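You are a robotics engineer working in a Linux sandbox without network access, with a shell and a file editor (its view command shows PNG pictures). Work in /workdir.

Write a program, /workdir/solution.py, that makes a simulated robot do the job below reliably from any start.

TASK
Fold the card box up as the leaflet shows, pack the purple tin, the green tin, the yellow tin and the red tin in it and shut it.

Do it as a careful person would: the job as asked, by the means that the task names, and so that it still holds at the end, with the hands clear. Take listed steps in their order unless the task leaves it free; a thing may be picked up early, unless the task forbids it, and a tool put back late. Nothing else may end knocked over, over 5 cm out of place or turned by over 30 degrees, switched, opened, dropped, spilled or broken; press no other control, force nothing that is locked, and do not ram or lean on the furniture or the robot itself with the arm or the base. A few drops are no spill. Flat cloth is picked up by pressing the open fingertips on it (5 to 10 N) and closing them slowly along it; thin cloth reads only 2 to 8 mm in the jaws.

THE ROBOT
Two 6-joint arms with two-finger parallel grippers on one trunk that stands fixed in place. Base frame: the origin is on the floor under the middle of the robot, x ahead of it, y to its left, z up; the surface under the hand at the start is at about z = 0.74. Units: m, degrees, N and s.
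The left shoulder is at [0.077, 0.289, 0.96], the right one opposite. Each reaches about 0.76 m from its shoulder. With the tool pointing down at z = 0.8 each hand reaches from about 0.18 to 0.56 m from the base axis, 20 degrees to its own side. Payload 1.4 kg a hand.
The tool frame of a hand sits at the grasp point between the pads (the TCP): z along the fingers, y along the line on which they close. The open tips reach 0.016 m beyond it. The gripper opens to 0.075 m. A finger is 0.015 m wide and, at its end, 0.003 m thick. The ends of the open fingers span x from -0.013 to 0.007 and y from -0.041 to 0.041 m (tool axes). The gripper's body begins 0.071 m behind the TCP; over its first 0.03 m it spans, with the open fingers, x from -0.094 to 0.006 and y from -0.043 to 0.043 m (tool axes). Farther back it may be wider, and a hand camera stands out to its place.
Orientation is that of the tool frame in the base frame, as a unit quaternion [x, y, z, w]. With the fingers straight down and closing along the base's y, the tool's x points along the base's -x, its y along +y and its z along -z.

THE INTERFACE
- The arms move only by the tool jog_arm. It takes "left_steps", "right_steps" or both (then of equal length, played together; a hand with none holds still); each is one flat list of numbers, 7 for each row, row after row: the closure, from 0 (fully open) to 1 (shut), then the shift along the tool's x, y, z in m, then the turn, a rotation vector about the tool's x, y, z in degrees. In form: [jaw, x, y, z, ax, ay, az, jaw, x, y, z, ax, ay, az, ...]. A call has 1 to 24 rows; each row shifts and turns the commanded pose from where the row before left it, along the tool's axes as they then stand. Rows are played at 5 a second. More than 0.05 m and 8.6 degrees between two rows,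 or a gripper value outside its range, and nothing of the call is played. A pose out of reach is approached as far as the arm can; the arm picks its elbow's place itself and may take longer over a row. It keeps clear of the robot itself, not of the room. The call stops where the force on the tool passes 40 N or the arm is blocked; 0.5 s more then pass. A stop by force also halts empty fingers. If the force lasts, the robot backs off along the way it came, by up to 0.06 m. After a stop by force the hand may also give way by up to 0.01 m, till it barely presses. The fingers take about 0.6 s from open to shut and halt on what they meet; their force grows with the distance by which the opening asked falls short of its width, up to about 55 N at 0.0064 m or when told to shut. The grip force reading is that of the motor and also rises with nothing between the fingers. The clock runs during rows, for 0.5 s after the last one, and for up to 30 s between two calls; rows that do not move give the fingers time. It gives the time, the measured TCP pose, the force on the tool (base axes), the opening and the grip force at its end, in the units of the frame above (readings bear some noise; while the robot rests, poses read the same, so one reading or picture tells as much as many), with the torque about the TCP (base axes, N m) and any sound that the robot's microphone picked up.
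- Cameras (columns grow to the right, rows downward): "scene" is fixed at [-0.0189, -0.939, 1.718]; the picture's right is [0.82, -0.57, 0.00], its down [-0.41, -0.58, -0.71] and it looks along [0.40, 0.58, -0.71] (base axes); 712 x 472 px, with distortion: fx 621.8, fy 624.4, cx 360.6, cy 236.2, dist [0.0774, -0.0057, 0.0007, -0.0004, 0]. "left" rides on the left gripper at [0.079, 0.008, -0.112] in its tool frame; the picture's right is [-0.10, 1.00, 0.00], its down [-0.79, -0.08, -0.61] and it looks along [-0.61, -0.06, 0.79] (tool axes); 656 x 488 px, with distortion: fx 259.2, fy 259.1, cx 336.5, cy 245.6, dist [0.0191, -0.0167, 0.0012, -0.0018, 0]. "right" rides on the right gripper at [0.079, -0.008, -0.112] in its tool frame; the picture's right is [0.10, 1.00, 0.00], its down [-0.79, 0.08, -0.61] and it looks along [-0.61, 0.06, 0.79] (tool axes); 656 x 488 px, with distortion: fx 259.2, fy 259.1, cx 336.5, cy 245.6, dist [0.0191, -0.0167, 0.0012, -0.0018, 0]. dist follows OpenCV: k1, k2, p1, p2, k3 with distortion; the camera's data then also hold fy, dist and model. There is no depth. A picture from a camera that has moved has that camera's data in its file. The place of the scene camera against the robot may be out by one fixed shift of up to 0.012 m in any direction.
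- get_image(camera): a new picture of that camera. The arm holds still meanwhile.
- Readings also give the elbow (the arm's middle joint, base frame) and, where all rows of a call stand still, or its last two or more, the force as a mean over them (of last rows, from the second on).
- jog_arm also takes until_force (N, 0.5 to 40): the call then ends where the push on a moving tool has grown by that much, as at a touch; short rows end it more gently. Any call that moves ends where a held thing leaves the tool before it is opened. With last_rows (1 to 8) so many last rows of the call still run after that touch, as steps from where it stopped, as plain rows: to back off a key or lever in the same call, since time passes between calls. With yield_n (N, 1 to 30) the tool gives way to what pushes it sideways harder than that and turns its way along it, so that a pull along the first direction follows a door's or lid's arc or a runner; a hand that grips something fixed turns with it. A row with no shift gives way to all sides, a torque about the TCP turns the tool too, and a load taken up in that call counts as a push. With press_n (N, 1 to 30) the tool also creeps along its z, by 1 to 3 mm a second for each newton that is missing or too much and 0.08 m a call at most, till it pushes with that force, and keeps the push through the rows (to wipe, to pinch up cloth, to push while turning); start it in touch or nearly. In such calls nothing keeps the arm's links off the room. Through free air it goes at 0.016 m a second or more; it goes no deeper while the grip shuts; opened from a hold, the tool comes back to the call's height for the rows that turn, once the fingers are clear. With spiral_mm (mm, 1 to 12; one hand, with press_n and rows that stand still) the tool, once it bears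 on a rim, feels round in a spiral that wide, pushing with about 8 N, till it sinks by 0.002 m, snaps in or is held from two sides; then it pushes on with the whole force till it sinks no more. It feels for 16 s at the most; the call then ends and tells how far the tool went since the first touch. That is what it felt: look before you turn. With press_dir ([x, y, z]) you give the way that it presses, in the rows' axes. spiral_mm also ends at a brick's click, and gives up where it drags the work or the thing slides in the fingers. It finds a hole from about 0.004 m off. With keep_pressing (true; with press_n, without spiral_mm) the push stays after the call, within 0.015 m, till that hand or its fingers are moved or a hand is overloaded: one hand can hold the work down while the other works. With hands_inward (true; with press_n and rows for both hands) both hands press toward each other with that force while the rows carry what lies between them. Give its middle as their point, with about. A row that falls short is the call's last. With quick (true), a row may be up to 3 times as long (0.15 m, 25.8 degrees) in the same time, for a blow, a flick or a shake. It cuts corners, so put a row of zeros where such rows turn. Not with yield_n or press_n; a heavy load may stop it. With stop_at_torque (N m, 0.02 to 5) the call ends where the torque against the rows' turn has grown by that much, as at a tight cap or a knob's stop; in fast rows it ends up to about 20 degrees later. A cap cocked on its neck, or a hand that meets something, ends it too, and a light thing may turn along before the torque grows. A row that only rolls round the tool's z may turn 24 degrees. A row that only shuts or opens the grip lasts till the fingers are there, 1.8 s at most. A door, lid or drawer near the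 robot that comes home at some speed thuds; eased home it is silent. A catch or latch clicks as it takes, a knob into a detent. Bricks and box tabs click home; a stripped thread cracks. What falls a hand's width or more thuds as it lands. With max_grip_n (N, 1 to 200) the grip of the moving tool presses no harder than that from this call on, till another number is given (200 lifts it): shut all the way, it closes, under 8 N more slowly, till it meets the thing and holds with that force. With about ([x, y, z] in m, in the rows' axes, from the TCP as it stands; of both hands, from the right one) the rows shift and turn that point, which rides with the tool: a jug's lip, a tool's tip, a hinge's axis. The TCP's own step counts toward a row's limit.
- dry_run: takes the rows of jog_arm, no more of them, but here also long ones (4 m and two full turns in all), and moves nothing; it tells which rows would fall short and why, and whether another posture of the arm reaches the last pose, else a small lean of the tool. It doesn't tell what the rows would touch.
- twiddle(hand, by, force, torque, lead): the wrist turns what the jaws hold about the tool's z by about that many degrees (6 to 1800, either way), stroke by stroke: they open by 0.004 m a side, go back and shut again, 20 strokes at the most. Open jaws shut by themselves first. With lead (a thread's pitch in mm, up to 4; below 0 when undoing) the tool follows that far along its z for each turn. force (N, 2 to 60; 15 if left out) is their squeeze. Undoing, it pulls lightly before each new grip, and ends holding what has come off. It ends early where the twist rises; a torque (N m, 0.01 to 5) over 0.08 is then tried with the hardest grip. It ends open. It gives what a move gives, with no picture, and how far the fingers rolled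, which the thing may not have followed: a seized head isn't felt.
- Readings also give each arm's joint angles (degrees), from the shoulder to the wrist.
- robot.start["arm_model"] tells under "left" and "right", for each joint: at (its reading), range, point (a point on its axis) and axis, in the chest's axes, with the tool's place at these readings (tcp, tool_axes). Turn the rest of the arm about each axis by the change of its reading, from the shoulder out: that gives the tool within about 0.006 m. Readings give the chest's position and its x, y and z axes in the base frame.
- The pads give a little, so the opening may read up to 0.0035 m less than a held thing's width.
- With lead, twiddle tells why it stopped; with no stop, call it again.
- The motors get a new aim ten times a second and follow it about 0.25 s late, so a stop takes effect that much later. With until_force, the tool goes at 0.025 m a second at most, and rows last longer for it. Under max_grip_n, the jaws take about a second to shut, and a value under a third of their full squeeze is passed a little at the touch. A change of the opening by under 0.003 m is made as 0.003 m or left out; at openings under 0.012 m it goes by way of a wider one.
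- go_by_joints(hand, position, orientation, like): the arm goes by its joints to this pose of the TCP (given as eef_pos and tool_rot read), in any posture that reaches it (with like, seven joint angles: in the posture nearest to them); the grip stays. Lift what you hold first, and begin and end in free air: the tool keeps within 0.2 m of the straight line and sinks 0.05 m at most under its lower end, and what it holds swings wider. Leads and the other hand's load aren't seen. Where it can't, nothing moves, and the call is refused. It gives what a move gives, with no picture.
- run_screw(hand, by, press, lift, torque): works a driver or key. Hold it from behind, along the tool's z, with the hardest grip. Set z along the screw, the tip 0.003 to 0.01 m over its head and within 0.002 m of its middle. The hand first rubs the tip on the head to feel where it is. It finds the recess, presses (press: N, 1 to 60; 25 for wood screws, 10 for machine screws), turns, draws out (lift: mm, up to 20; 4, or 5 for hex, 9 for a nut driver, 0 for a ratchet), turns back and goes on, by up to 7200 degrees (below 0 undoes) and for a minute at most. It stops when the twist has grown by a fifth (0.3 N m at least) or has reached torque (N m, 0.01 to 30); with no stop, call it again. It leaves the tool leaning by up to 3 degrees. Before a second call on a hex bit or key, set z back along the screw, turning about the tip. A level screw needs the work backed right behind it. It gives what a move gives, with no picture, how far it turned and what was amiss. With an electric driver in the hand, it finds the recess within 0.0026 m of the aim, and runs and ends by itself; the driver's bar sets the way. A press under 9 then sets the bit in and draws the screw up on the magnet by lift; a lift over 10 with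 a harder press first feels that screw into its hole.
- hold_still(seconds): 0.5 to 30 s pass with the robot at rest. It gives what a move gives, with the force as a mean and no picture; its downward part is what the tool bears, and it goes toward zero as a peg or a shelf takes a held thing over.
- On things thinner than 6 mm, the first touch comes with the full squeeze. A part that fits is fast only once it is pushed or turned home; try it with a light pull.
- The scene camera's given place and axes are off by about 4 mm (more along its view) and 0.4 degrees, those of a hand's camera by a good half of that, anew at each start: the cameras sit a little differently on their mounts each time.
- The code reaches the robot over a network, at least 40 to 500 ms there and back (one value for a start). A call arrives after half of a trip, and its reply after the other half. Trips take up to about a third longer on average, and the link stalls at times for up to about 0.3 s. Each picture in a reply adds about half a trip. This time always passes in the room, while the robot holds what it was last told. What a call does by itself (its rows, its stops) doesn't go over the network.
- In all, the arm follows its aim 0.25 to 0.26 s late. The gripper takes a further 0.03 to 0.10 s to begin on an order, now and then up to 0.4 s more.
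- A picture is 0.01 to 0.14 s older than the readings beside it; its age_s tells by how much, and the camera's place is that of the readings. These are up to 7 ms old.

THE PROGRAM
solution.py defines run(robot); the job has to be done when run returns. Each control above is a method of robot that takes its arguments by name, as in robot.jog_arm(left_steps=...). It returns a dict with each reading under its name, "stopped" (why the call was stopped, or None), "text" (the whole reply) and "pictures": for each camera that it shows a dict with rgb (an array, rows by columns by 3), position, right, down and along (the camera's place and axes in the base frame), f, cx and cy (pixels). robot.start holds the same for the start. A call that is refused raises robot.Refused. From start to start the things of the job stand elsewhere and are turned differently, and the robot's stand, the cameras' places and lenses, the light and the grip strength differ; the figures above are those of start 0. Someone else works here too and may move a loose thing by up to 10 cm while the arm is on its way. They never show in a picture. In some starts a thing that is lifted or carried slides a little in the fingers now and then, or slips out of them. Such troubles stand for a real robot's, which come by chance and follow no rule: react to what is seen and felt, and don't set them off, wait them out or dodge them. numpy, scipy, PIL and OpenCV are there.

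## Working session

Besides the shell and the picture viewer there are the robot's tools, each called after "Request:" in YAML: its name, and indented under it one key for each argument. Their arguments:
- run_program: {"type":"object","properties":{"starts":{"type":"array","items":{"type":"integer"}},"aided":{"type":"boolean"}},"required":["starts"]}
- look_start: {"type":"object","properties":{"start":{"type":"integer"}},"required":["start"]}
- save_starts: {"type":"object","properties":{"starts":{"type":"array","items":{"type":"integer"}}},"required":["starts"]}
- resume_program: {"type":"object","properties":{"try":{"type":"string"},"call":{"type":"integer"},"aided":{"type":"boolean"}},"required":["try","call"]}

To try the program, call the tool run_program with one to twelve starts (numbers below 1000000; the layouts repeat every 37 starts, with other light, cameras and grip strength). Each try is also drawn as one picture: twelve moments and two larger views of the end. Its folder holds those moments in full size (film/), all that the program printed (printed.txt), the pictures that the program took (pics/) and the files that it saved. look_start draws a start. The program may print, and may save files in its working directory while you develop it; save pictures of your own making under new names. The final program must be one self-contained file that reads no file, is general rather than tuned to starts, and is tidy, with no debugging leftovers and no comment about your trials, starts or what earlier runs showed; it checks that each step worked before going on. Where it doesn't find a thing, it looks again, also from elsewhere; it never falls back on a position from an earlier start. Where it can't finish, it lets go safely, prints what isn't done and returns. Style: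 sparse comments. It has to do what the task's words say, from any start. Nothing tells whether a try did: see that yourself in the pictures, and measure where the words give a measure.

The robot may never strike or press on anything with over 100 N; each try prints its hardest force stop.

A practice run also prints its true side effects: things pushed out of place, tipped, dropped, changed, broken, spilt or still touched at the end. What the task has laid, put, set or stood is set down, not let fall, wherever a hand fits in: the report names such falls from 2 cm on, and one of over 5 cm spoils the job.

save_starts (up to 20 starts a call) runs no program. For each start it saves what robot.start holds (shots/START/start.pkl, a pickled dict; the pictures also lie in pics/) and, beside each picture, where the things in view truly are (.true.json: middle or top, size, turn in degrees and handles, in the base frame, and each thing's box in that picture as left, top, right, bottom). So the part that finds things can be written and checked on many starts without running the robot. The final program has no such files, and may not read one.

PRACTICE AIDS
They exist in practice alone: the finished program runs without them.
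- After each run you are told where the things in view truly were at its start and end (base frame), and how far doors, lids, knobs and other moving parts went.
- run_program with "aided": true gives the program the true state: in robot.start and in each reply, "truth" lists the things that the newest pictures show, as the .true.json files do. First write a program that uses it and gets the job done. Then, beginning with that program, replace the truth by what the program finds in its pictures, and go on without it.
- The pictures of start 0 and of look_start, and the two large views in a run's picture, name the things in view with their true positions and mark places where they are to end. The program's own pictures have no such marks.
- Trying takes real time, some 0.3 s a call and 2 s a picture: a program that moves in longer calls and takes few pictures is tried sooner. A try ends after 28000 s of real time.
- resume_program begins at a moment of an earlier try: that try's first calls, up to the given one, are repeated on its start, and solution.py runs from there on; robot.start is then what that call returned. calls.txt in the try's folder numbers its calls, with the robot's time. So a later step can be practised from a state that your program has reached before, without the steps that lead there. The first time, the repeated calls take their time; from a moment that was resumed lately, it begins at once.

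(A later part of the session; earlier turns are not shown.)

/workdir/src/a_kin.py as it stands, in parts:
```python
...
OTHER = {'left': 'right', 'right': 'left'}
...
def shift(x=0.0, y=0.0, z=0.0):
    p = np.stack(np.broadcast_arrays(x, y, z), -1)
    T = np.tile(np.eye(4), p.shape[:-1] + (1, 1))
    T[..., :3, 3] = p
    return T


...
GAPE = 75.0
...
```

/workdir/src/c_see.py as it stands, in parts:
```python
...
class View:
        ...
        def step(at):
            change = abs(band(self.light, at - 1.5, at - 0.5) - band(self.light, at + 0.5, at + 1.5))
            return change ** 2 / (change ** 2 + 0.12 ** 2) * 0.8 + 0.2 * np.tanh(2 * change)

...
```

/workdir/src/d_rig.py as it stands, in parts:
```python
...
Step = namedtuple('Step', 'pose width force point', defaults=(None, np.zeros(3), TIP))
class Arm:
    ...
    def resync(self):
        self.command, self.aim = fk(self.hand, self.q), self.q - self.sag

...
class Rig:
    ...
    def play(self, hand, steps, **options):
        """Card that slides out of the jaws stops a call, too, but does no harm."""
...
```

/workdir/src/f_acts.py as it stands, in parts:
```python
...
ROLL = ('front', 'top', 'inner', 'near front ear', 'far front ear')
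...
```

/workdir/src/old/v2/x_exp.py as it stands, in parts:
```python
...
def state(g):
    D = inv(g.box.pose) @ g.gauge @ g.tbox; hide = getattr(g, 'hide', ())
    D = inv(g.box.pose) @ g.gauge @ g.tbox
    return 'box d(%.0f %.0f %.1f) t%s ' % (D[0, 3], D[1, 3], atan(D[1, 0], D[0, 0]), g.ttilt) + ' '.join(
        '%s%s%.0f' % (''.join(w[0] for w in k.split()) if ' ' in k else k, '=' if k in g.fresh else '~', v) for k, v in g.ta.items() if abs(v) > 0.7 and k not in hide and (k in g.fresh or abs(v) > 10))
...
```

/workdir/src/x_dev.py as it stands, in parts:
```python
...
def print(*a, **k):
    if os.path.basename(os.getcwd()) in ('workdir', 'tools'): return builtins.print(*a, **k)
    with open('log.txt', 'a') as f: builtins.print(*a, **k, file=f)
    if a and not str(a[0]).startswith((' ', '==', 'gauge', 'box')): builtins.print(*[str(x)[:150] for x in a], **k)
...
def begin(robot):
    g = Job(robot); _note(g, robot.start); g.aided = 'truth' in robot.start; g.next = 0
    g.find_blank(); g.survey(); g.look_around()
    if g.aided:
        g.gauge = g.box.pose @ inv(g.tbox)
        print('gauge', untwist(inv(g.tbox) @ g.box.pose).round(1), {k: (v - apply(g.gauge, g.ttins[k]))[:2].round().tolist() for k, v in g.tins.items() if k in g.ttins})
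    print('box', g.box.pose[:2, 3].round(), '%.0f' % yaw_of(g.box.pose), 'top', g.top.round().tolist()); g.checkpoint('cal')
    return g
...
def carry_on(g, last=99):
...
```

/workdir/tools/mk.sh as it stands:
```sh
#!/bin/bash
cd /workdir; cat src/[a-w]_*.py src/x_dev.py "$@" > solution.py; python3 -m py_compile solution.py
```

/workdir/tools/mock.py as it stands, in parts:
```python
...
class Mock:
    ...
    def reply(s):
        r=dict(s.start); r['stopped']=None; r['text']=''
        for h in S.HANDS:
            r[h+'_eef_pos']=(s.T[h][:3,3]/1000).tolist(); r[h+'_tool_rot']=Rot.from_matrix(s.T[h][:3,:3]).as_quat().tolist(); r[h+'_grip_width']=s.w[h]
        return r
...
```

```bash
cd /workdir
tools/e <<'E'
sub('f',"""            if self.heard.count('click') < 2:
                self.play('left', [Step(shift(z=-depth)""","""            if depth < 9 or self.heard.count('click') < 2:
                self.play('left', [Step(shift(z=-depth)""")
sub('d',"""                if slid and hand not in self.laden:
""","""                if slid and hand not in self.laden:
                    other = self.arms[OTHER[hand]]
                    if other.step.force[2] < -8 < other.force[2]:
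                        print('  slack', other.force.round())  #d
                        other.resync()
                        self.play(other.hand, [other.step] * 3)
""")
sub('d',"""        self.aim, self.gape = q, self.gape""","""        self.step, self.aim, self.gape = step, q, self.gape""")
sub('d',"self.gape, self.astray = GAPE, False","self.step, self.gape, self.astray = Step(self.command), GAPE, False")
sub('x',"a.astray = getattr(a, 'astray', False)","a.step = Step(*getattr(a, 'step', [a.command]))")
sub('x',"arms={h: a.__dict__ for h, a in g.arms.items()}","arms={h: a.__dict__ | {'step': tuple(a.step)} for h, a in g.arms.items()}")
sub('d',"""                print('STOP', hand, reply['stopped'] or [l for l in reply['text'].split('\\n') if 'out of reach' in l][0])  #d
""","""                print(' slid' if 'left the tool' in reply['text'] else 'STOP', hand, (reply['stopped'] or [l for l in reply['text'].split('\\n') if 'out of reach' in l][0])[:20 if 'left the tool' in reply['text'] else 200])  #d
""")
sub('d',"""                self.stopped(hand, steps, rows, first, reply)  #d""","""                if 'left the tool' not in reply['text']: self.stopped(hand, steps, rows, first, reply)  #d""")
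E
cat > tmp/r.py <<'E'
def run(robot):
    g = begin(robot); carry_on(g)
    print('  end', g.state('left'), g.ta)
E
tools/mk.sh tmp/r.py
```

```text
(no output)
```

Request:
run_program:
  starts: [2,31]
  aided: true

```text
start 2: the program ran to its end; ended at 722 s after 317 calls; force stops 0; side effects: none; picture: runs/085_start2/film.png
truly, at the start (base frame, m): card box middle [0.325, -0.047, 0.741], turned -169.0 degrees; purple tin middle [0.221, 0.21, 0.75], turned 66.0 degrees; card box inside top [0.325, -0.049, 0.743], turned -169.0 degrees; green tin middle [0.314, 0.243, 0.75], turned -107.0 degrees; yellow tin middle [0.408, 0.252, 0.75], turned -78.0 degrees; red tin middle [0.489, 0.261, 0.75], turned -91.0 degrees; card box front wall middle [0.304, 0.063, 0.741], turned to -0.0 degrees (shut 90.0, open 0.0); card box right side middle [0.215, -0.068, 0.741], turned to 0.0 degrees (shut 90.0, open 0.0); card box right front ear middle [0.194, 0.042, 0.741], turned to -0.0 degrees (shut 90.0, open 0.0); card box wall top middle [0.298, 0.091, 0.741], turned to -0.0 degrees (shut 90.0, open 0.0); card box inner wall middle [0.293, 0.119, 0.741], turned to -0.0 degrees (shut 90.0, open 0.0); card box left side middle [0.435, -0.026, 0.741], turned to 0.0 degrees (shut 90.0, open 0.0); card box back wall middle [0.346, -0.158, 0.741], turned to -0.0 degrees (shut 90.0, open 0.0); card box left front ear middle [0.414, 0.084, 0.741], turned to -0.0 degrees (shut 90.0, open 0.0); card box right back ear middle [0.236, -0.178, 0.741], turned to 0.0 degrees (shut 90.0, open 0.0); card box left back ear middle [0.456, -0.136, 0.741], turned to 0.0 degrees (shut 90.0, open 0.0)
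truly, at the end (base frame, m): card box middle [0.39, -0.033, 0.742], turned 180.0 degrees; purple tin middle [0.221, 0.21, 0.75], turned 66.0 degrees; card box inside top [0.39, -0.034, 0.743], turned 180.0 degrees; green tin middle [0.314, 0.243, 0.75], turned -107.0 degrees; yellow tin middle [0.408, 0.252, 0.75], turned -78.0 degrees; red tin middle [0.489, 0.261, 0.75], turned -91.0 degrees; card box inner wall middle [0.391, 0.128, 0.762], turned to 44.4 degrees (shut 90.0, open 0.0); card box left front ear middle [0.498, 0.074, 0.764], turned to -36.4 degrees (shut 90.0, open 0.0); card box wall top middle [0.391, 0.109, 0.742], turned to 5.8 degrees (shut 90.0, open 0.0); card box front wall middle [0.391, 0.08, 0.742], turned to -0.0 degrees (shut 90.0, open 0.0); card box right front ear middle [0.332, 0.057, 0.768], turned to 78.9 degrees (shut 90.0, open 0.0); card box left side middle [0.481, -0.033, 0.767], turned to 81.8 degrees (shut 90.0, open 0.0); card box right lid wing middle [0.288, -0.255, 0.742], turned to 0.3 degrees (shut 90.0, open 0.0); box leaflet middle [0.636, -0.034, 0.873], turned -89.0 degrees; card box lid flap middle [0.389, -0.354, 0.742], turned to 0.0 degrees (shut 90.0, open 0.0); card box right side middle [0.303, -0.032, 0.767], turned to 87.6 degrees (shut 90.0, open 0.0)
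truly, parts that move: card box front wall turns from 90 (shut) to 0 (open) degrees: -0 at the start, -0.1 to 0.6 on the way, -0 at the end; card box right side turns from 90 (shut) to 0 (open) degrees: 0 at the start, 0 to 159.2 on the way, 87.6 at the end; card box right front ear turns from 90 (shut) to 0 (open) degrees: -0 at the start, -72.3 to 146.7 on the way, 78.9 at the end; card box wall top turns from 90 (shut) to 0 (open) degrees: -0 at the start, -0 to 17.4 on the way, 5.8 at the end; card box inner wall turns from 90 (shut) to 0 (open) degrees: -0 at the start, -0 to 84.3 on the way, 44.4 at the end; card box left side turns from 90 (shut) to 0 (open) degrees: 0 at the start, 0 to 158.7 on the way, 81.8 at the end; card box back wall turns from 90 (shut) to 0 (open) degrees: -0 at the start, -0.9 to 0.1 on the way, 0.1 at the end; card box left front ear turns from 90 (shut) to 0 (open) degrees: -0 at the start, -71.1 to -0 on the way, -36.4 at the end
STOP right right hand out of reach, approached as far as the arm can: row 4 (row 4: the arm would meet the robot's body; short by 0.006 m and 5.0 degrees)
STOP right stopped in row 13 (right hand): the arm was blocked (arm near the robot's body); the commanded pose is now the measured one
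fold the near side: the right arm was stopped
fold the far front ear: the left hand is held up
NOT DONE fold the far front ear could not make out the box

start 31: the program ran to its end; ended at 963 s after 475 calls; force stops 0; side effects: none; picture: runs/085_start31/film.png
truly, at the start (base frame, m): card box middle [0.394, -0.138, 0.741], turned 168.0 degrees; purple tin middle [0.28, 0.181, 0.75], turned 63.0 degrees; card box inside top [0.394, -0.14, 0.743], turned 168.0 degrees; green tin middle [0.373, 0.153, 0.75], turned -109.0 degrees; yellow tin middle [0.284, 0.063, 0.75], turned 9.0 degrees; red tin middle [0.506, 0.162, 0.75], turned -29.0 degrees; card box right side middle [0.285, -0.115, 0.741], turned to 0.0 degrees (shut 90.0, open 0.0); card box right back ear middle [0.261, -0.224, 0.741], turned to 0.0 degrees (shut 90.0, open 0.0); card box right front ear middle [0.309, -0.005, 0.741], turned to -0.0 degrees (shut 90.0, open 0.0); card box back wall middle [0.371, -0.248, 0.741], turned to -0.0 degrees (shut 90.0, open 0.0); card box front wall middle [0.418, -0.028, 0.741], turned to -0.0 degrees (shut 90.0, open 0.0); card box wall top middle [0.424, 0.0, 0.741], turned to -0.0 degrees (shut 90.0, open 0.0); card box inner wall middle [0.43, 0.028, 0.741], turned to -0.0 degrees (shut 90.0, open 0.0); card box left side middle [0.504, -0.162, 0.741], turned to 0.0 degrees (shut 90.0, open 0.0); card box right lid wing middle [0.248, -0.335, 0.741], turned to 0.0 degrees (shut 90.0, open 0.0); card box left back ear middle [0.48, -0.271, 0.741], turned to 0.0 degrees (shut 90.0, open 0.0)
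truly, at the end (base frame, m): card box middle [0.398, -0.136, 0.742], turned 170.0 degrees; card box inside top [0.398, -0.138, 0.743], turned 170.0 degrees; green tin middle [0.373, 0.153, 0.75], turned -109.0 degrees; yellow tin middle [0.284, 0.063, 0.75], turned 9.0 degrees; red tin middle [0.506, 0.162, 0.75], turned -29.0 degrees; card box right front ear middle [0.353, -0.039, 0.771], turned to 80.7 degrees (shut 90.0, open 0.0); card box inner wall middle [0.426, 0.017, 0.764], turned to 61.0 degrees (shut 90.0, open 0.0); card box right back ear middle [0.283, -0.228, 0.766], turned to -12.1 degrees (shut 90.0, open 0.0); card box right side middle [0.309, -0.12, 0.767], turned to 80.9 degrees (shut 90.0, open 0.0); card box back wall middle [0.377, -0.247, 0.741], turned to -0.0 degrees (shut 90.0, open 0.0); card box wall top middle [0.424, 0.003, 0.742], turned to 0.5 degrees (shut 90.0, open 0.0); card box front wall middle [0.418, -0.026, 0.742], turned to 0.5 degrees (shut 90.0, open 0.0); card box left side middle [0.485, -0.152, 0.767], turned to 86.4 degrees (shut 90.0, open 0.0); card box left front ear middle [0.472, -0.061, 0.769], turned to 81.7 degrees (shut 90.0, open 0.0); card box left back ear middle [0.48, -0.261, 0.766], turned to -32.3 degrees (shut 90.0, open 0.0); card box lid middle [0.358, -0.352, 0.741], turned to 0.0 degrees (shut 90.0, open 0.0)
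truly, parts that move: card box right side turns from 90 (shut) to 0 (open) degrees: 0 at the start, 0 to 147.3 on the way, 80.9 at the end; card box right back ear turns from 90 (shut) to 0 (open) degrees: 0 at the start, -29.2 to 0 on the way, -12.1 at the end; card box right front ear turns from 90 (shut) to 0 (open) degrees: -0 at the start, -29.3 to 148 on the way, 80.7 at the end; card box back wall turns from 90 (shut) to 0 (open) degrees: -0 at the start, -0 to 1.1 on the way, -0 at the end; card box front wall turns from 90 (shut) to 0 (open) degrees: -0 at the start, -0.1 to 13.2 on the way, 0.5 at the end; card box wall top turns from 90 (shut) to 0 (open) degrees: -0 at the start, -0.2 to 14.2 on the way, 0.5 at the end; card box inner wall turns from 90 (shut) to 0 (open) degrees: -0 at the start, -0 to 116 on the way, 61 at the end; card box left side turns from 90 (shut) to 0 (open) degrees: 0 at the start, 0 to 158.5 on the way, 86.4 at the end
fold the front wall: the front wall is not between the fingers
fold the front wall: the front wall is not between the fingers
fold the front wall: the front wall is not between the fingers
fold the front wall: the front wall is not between the fingers
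fold the front wall: the front wall is not between the fingers
NOT DONE fold the front wall it did not work out
```

```bash
cd /workdir; cat > tools/sm.sh <<'E'
#!/bin/bash
# tools/sm.sh RUN [from-pattern] [lines] [width]: the log without the routine lines
grep -v "^  cal \|^  seek\|^  edge\|checkpoint\|^  land\|^  plan\|^  v \|^  tilt\|^  roll \|^  hold\|^  astray\|^ slid\|^  worked\|^  lag" /workdir/runs/$1/log.txt | sed -n "/${2:-.}/,\$p" | head -${3:-150} | sed 's/  */ /g; s/\[ /[/g; s/\. / /g; s/\.\]/]/g; s/ fix \[[^]]*\]//; s/== fold the/==/; s/inspect/I/; s/look/L/; s/left/l/; s/right/r/' | cut -c1-${4:-110} | awk '/^ [IL] #/ && !/no fit/ {printf "%s", " |" $0; next} {printf "\n%s", $0}'; echo
E
chmod +x tools/sm.sh; tools/sm.sh 085_start2
```

```text
STOP r right hand out of reach, approached as far as the arm can: row 4 (row 4: the arm would meet the robot's
 at call 5 ['begin1879', 'survey947', 'go779', 'travel790'] q [-2 -22 153 26 -34 6] now [-1 -24 155 23 -32 15]
gauge [10.7 -2.8 0 0 0 -0.4] {'purple': [-0.0, 0.0], 'green': [0.0, 0.0], 'yellow': [1.0, 3.0], 'red': [3.0, 3
box [336 -48] 10 top [[179.0, -425.0], [556.0, 321.0]]
== far side | L #47 r 52/53 d(-1 2 0.0) 
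 u -15.6 [63 63 63 62 62 57 57 56 54] d(-0 2 -0.0) fs=40 | I #68 r 72/72 37/37 d(-2 -1 -0.4) fs=15/16 ffe=-0/0 fbe=0/0
== far side | L #70 r 78/80 d(-1 -1 -0.5) 
 over d(-4 -2 -1.7) fs=138 ffe=-7 fbe=-7 | I #104 l 96/135 29/49 d(-3 0 0.0) fs=92/92 ffe=-18/-36 fbe=-17/-35 | I #107 l 84/122 21/56 d(-1 -0 -0.2) fs=92/92 ffe=-18/-36 fbe=-18/-35 | I #110 r 82/118 28/61 d(-1 -0 -0.2) fs=91/92 ffe=-20/-36 fbe=-19/-35
== near side
STOP r stopped in row 13 (right hand): the arm was blocked (arm near the robot's body); the commanded pose is 
 at call 111 ['pry1247', 'approach1201', 'go779', 'travel790'] q [65 40 107 55 15 -30] now [58 39 103 55 7 -26
fold the near side: the r arm was stopped
 route l lack 0.24 [0.43 -1.62] | I #122 l 125/164 42/44 d(-1 -2 0.3) ns=1/0 nfe=1/0 nbe=-0/0~ ffe=-20/-36 fbe=-19/-35
== near side
 arrange 0.01 -> 0.40 ('far side', array([400., 4]), -5) | L #124 l 75/107 d(-0 -2 0.3) ffe=-20/-36 fbe=-19/-35 | I #131 r 106/147 d(-2 0 0.4) ffe=-20/-36 fbe=-19/-35 | L #134 l 57/81 d(-2 -2 -0.1) 
 u -17.1 [67 64 64 64 64 63 63 62 61 60] d(-5 -2 0.3) ns=45 ffe=-36 fbe=-35 | I #157 l 154/169 40/43 d(3 1 0.1) ns=18/19 nfe=2/0 nbe=1/0 fs=87/90
== near side
 arrange -0.12 -> 0.08 None | L #160 r 65/90 d(1 0 -0.0) fbe=-19/-35
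 lag r 0 [-9 -3 -0] [1 0 3]
 lag r 2 [-7 -2 1] [4 1 5]
 over d(4 -4 0.9) ns=135 nfe=-2 fs=90 ffe=-36 nbe=-2 fbe=-35 | I #194 r 141/209 43/72 d(2 2 -0.1) ns=93/92 nfe=-18/-36 nbe=-19/-36 ffe=-21/-36 fbe=-19/-35 | I #196 r 154/204 49/76 d(1 -0 0.1) ns=92/92 nfe=-20/-36 nbe=-22/-36 fs=86/90 ffe=-20/-36
== inner | L #199 l 88/138 d(-0 1 -0.1) nfe=-20/-36 ffe=-21/-36
 u -20.5 [67 67 66 66 66 65 64 63 62 60] d(-0 2 -0.2) nfe=-36 top=13 inner=40 fs=90 ffe=-36 | I #222 l 143/223 17/23 d(-1 2 0.1) inner=8/16 nfe=-20/-36 nbe=-27/-36~ ffe=-21/-36
== inner
 arrange -0.07 -> 0.29 ('near side', array([400., -32]), 0) | L #224 l 112/157 d(-1 -4 0.1) inner=8/16 nfe=-20/-36 nbe=-32/-36 fs=87/90 ffe=-21/-36 fbe=-20/-35 | I #231 l 132/170 d(2 -3 -0.0) nfe=-20/-36 nbe=-28/-36 fs=87/90 ffe=-21/-36 fbe=-20/-35 | L #233 l 129/202 d(-0 -1 -0.2) nfe=-20/-36 fs=86/90 ffe=-21/-36
 lag l 0 [-1 9 -3] [-1 -2 4]
 lag l 2 [-1 7 -1] [-0 -1 4]
 over d(-1 1 -0.3) nfe=-36 top=17 inner=84 fs=90 ffe=-36 nbe=-36 fbe=-35 | I #256 r 156/205 30/32 d(-2 1 0.0) top=0/6 inner=48/44 nfe=-20/-36 nbe=-33/-36 fs=86/90 ffe=-22/-36 fbe=-20/-
== near front ear | L #259 l 90/174 d(-3 0 -0.2) top=0/6 inner=49/44 nfe=-21/-36 nbe=-30/-36 ffe=-22/-36
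 lag l 10 [7 -1 3] [2 -1 -1]
 over d(-2 0 -0.2) nfe=147 top=6 inner=44 nbe=-36 fbe=-35 | I #283 l 140/187 15/23 d(-1 -3 -0.1) top=0/6 inner=49/44 nfe=81/79 fbe=-21/-35
== far front ear | L #285 l 90/145 d(-2 -4 0.2) top=0/6 inner=49/44 nbe=-31/-36 ffe=-22/-36 fbe=-21/-35
 lag l 0 [-10 6 -18] [3 -6 -17]
fold the far front ear: the l hand is held up | I #301 l 114/186 5/23 d(-3 -1 0.6) top=0/6 inner=50/44 nbe=-27/-36 fs=86/82 ffe=86/-36 fbe=-21/-35 | I #303 l 121/177 7/23 d(-5 -3 0.0) top=0/6 inner=48/44 nbe=-30/-36 fs=80/82 ffe=86/-36~ fbe=-19/-35 | I #305 l 79/127 6/23 d(-2 -1 0.4) top=0/6 inner=48/44 nbe=-31/-36 fs=86/82 ffe=86/-36 fbe=-21/-35 | I #308 l 117/175 7/23 d(-0 0 -0.0) top=0/6 inner=50/44 nbe=-30/-36 ffe=91/-36 | I #310 l 57/79 8/14 d(-2 1 -0.0) top=0/6 inner=50/44 fs=79/82 ffe=95/-36 fbe=-21/-35 | I #312 l 132/196 7/23 d(-7 -5 -0.2) top=0/6 inner=48/44 fs=80/82 ffe=90/-36
NOT DONE fold the far front ear could not make out the box
 end d(-3 -5 0.1) top=6 inner=44 fs=82 ffe=-36 {'front': -0.0, 'near side': 87.6, 'near front ear': 78.9, 'top
```

```bash
cd /workdir && grep -A1 STOP runs/085_start2/log.txt | grep "at call" | cut -c1-220; grep -B3 "^STOP.*blocked" runs/085_start2/log.txt | cut -c1-150;  grep "worked" runs/085_start2/log.txt runs/085_start31/log.txt | cut -c1-150; tools/sm.sh 085_start31 | cut -c1-330 | head -42
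```

```text
  at call 5 ['begin1879', 'survey947', 'go779', 'travel790'] q [ -2. -22. 153.  26. -34.   6.] now [ -1. -24. 155.  23. -32.  15.] trunk 1.71 F [ 2. -1.  2.] w 75
  at call 111 ['pry1247', 'approach1201', 'go779', 'travel790'] q [ 65.  40. 107.  55.  15. -30.] now [ 58.  39. 103.  55.   7. -26.] trunk -1.27 F [-0.  0.  2.] w 75
== fold the near side
  plan start the near side 0.65 cost 0.63 right
  v 25 facing -1 cant 25 most 27
STOP right stopped in row 13 (right hand): the arm was blocked (arm near the robot's body); the commanded pose is now the measured one
runs/085_start2/log.txt:  worked d(-4 -2 -1.8) fs=152 ffe=-47 fbe=-47 [ -6.   0. -18.] [ -7.  -1. -17.]
runs/085_start2/log.txt:  worked d(-4 -2 -1.8) fs=159 ffe=-71 fbe=-67 [ -2.  -2. -17.] [ -7.  -1. -17.]
runs/085_start2/log.txt:  worked d(4 -4 1.0) ns=153 nfe=-51 fs=90 ffe=-36 nbe=-50 fbe=-35 [  6.   1. -20.] [  6.   1. -20.]
runs/085_start2/log.txt:  worked d(4 -4 1.0) ns=159 nfe=-72 fs=90 ffe=-36 nbe=-72 fbe=-35 [  3.   2. -12.] [  6.   1. -20.]
runs/085_start31/log.txt:  worked d(-3 -2 -0.1) fs=155 fbe=-57 ffe=-57 [ -4.   2. -16.] [ -6.   1. -17.]
runs/085_start31/log.txt:  worked d(-3 -2 -0.1) fs=158 fbe=-64 ffe=-70 [ -4.  -1. -16.] [ -6.   1. -17.]
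runs/085_start31/log.txt:  worked d(7 -0 1.9) ns=147 nbe=-28 nfe=-28 fbe=-32 ffe=-34 [  5.  -0. -14.] [  7.  -0. -19.]
runs/085_start31/log.txt:  worked d(7 -0 1.9) ns=147 nbe=-29 nfe=-29 fbe=-32 ffe=-34 [  4.   1. -14.] [  7.  -0. -19.]

 route r lack 1.73 [0.7 -0.83]
gauge [2 12.6 0 0 0 1.9] {'purple': [-1.0, 3.0], 'green': [2.0, -0.0], 'yellow': [-2.0, 2.0], 'red': [-1.0, 1.
box [399 -126] -10 top [[213.0, -456.0], [602.0, 232.0]]
== far side | L #43 r 48/49 d(-3 -2 -0.2) 
 u -18.7 [66 66 66 65 64 64 63 62 61] d(-2 -1 -0.2) fs=45 | I #65 l 73/76 39/38 d(-1 0 0.1) fs=18/19 ffe=0/0 fbe=-0/0
== far side | L #68 r 63/63 d(-3 -2 -0.1) 
 lag r 0 [7 2 4] [-8 -1 1]
 lag r 2 [6 2 5] [-8 -0 3]
 lag r 8 [-9 -2 -0] [-8 1 -0]
 over d(-3 -2 -0.1) fs=139 fbe=-9 ffe=-9 | I #103 l 102/152 23/48 d(1 -1 0.3) fs=88/91 ffe=-18/-34 fbe=-19/-32 | I #106 r 74/106 29/55 d(-2 -2 -0.1) fs=90/91 ffe=-19/-34 fbe=-19/-32
== near side | L #108 r 43/61 d(0 -1 0.1) ffe=-19/-34 fbe=-19/-32
 u -18.3 [64 64 64 64 63 63 62 61 60] d(-2 -0 0.1) ns=44 fbe=-32 ffe=-34 | I #128 r 106/149 31/32 d(1 1 0.0) ns=17/18 nfe=2/0 nbe=0/0 ffe=-19/-34 fbe=-20/-32
== near side | L #130 r 74/101 d(2 -0 0.0) fbe=-20/-32
 lag r 0 [-8 -2 -1] [4 0 3]
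 lag r 6 [8 0 2] [8 0 -2]
 over d(7 -0 1.9) ns=136 nbe=-3 nfe=-3 fbe=-32 ffe=-34 | I #163 r 129/150 71/76 d(1 -1 0.3) ns=86/86 nfe=-12/-12 nbe=-11/-12 ffe=-19/-34
== inner | L #166 r 62/91 d(-0 -1 0.4) fs=88/91 ffe=-19/-34 fbe=-20/-32
 u -18.7 [68 67 66 62 62 62 61 59 59 56 55] d(-0 -1 0.2) top=11 inner=36 fbe=-32 ffe=-34
 route l lack 0.49 [0.7 -1.46] | I #190 l 147/186 25/26 d(1 -2 -0.1) inner=13/13 ffe=-20/-34
== inner | L #192 l 96/138 d(1 -1 -0.0) ffe=-20/-34
 lag l 0 [-1 7 2] [-1 -2 2]
 over d(0 -0 -0.0) top=13 inner=85 fbe=-32 ffe=-34 | I #215 l 135/187 18/27 d(3 1 -0.3) inner=39/45 fs=86/91 ffe=-20/-34
== near front ear | L #217 l 139/174 d(-0 1 0.0) inner=42/45 fs=86/91 ffe=-20/-34
 over d(-0 1 0.0) nfe=148 inner=45 fs=91 fbe=-32 | I #243 l 99/154 19/23 d(2 2 0.2) inner=40/45 nfe=83/81 fs=87/91 ffe=-21/-34
== far front ear | L #245 l 120/177 d(0 1 0.5) ffe=-21/-34 fbe=-20/-32
 over d(0 1 0.5) t1 inner=45 fbe=-32 ffe=153 | I #269 l 87/133 15/23 d(-1 -0 -0.1) inner=40/45 ffe=82/82 fbe=-20/-32
== front wall | L #271 l 142/216 d(0 -0 0.1) fbe=-20/-32
 lag l 28 [0 -5 7] [3 -1 -1]
 lag l 38 [-6 -1 -3] [-2 2 0]
 lag l 40 [-12 -3 -11] [-2 1 0]
 rolled w 0.0 d(0 1 0.1) ns=88 nfe=84 inner=47 fbe=-32
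fold the front wall: the front wall is not between the fingers | I #310 l 138/209 62/62 d(0 -1 0.3) front=0/0 top=9/-0 inner=38/47
== front wall | L #312 l 155/234 d(0 -2 0.1) top=9/-0 inner=37/47
 lag l 28 [2 -4 6] [3 -1 0]
 lag l 40 [-10 -5 -9] [-2 0 -1]
 rolled w 0.0 d(0 -2 0.0) nfe=65 top=-0 inner=61 fbe=-32
fold the front wall: the front wall is not between the fingers | I #350 l 161/253 43/58 d(2 -1 0.1) front=-1/0 top=12/-0 inner=50/61 nfe=80/63
== front wall
 arrange 0.04 -> -0.17 None | L #352 l 158/236 d(2 0 0.3) top=12/-0 inner=50/61 nfe=79/63
 lag l 26 [1 -5 6] [2 -2 -0]
 lag l 28 [-0 -6 6] [3 -1 -1]
```

```bash
cd /workdir; ls; ls src tools; wc -l src/*
```

```text
__pycache__
pics
runs
shots
solution.py
src
start0
tmp
tools
src:
a_kin.py
b_box.py
c_see.py
d_rig.py
e_eyes.py
f_acts.py
g_job.py
old
x_dev.py
y_run.py

tools:
dev.py
e
ed.py
final.sh
fits.py
lg.sh
lib.py
maps.py
mk.sh
mock.py
montage.py
plan.py
see.py
sm.sh
smoke.py
surv.py
    205 src/a_kin.py
     98 src/b_box.py
    255 src/c_see.py
    325 src/d_rig.py
    247 src/e_eyes.py
    478 src/f_acts.py
    180 src/g_job.py
      0 src/old
    122 src/x_dev.py
     16 src/y_run.py
   1926 total
```

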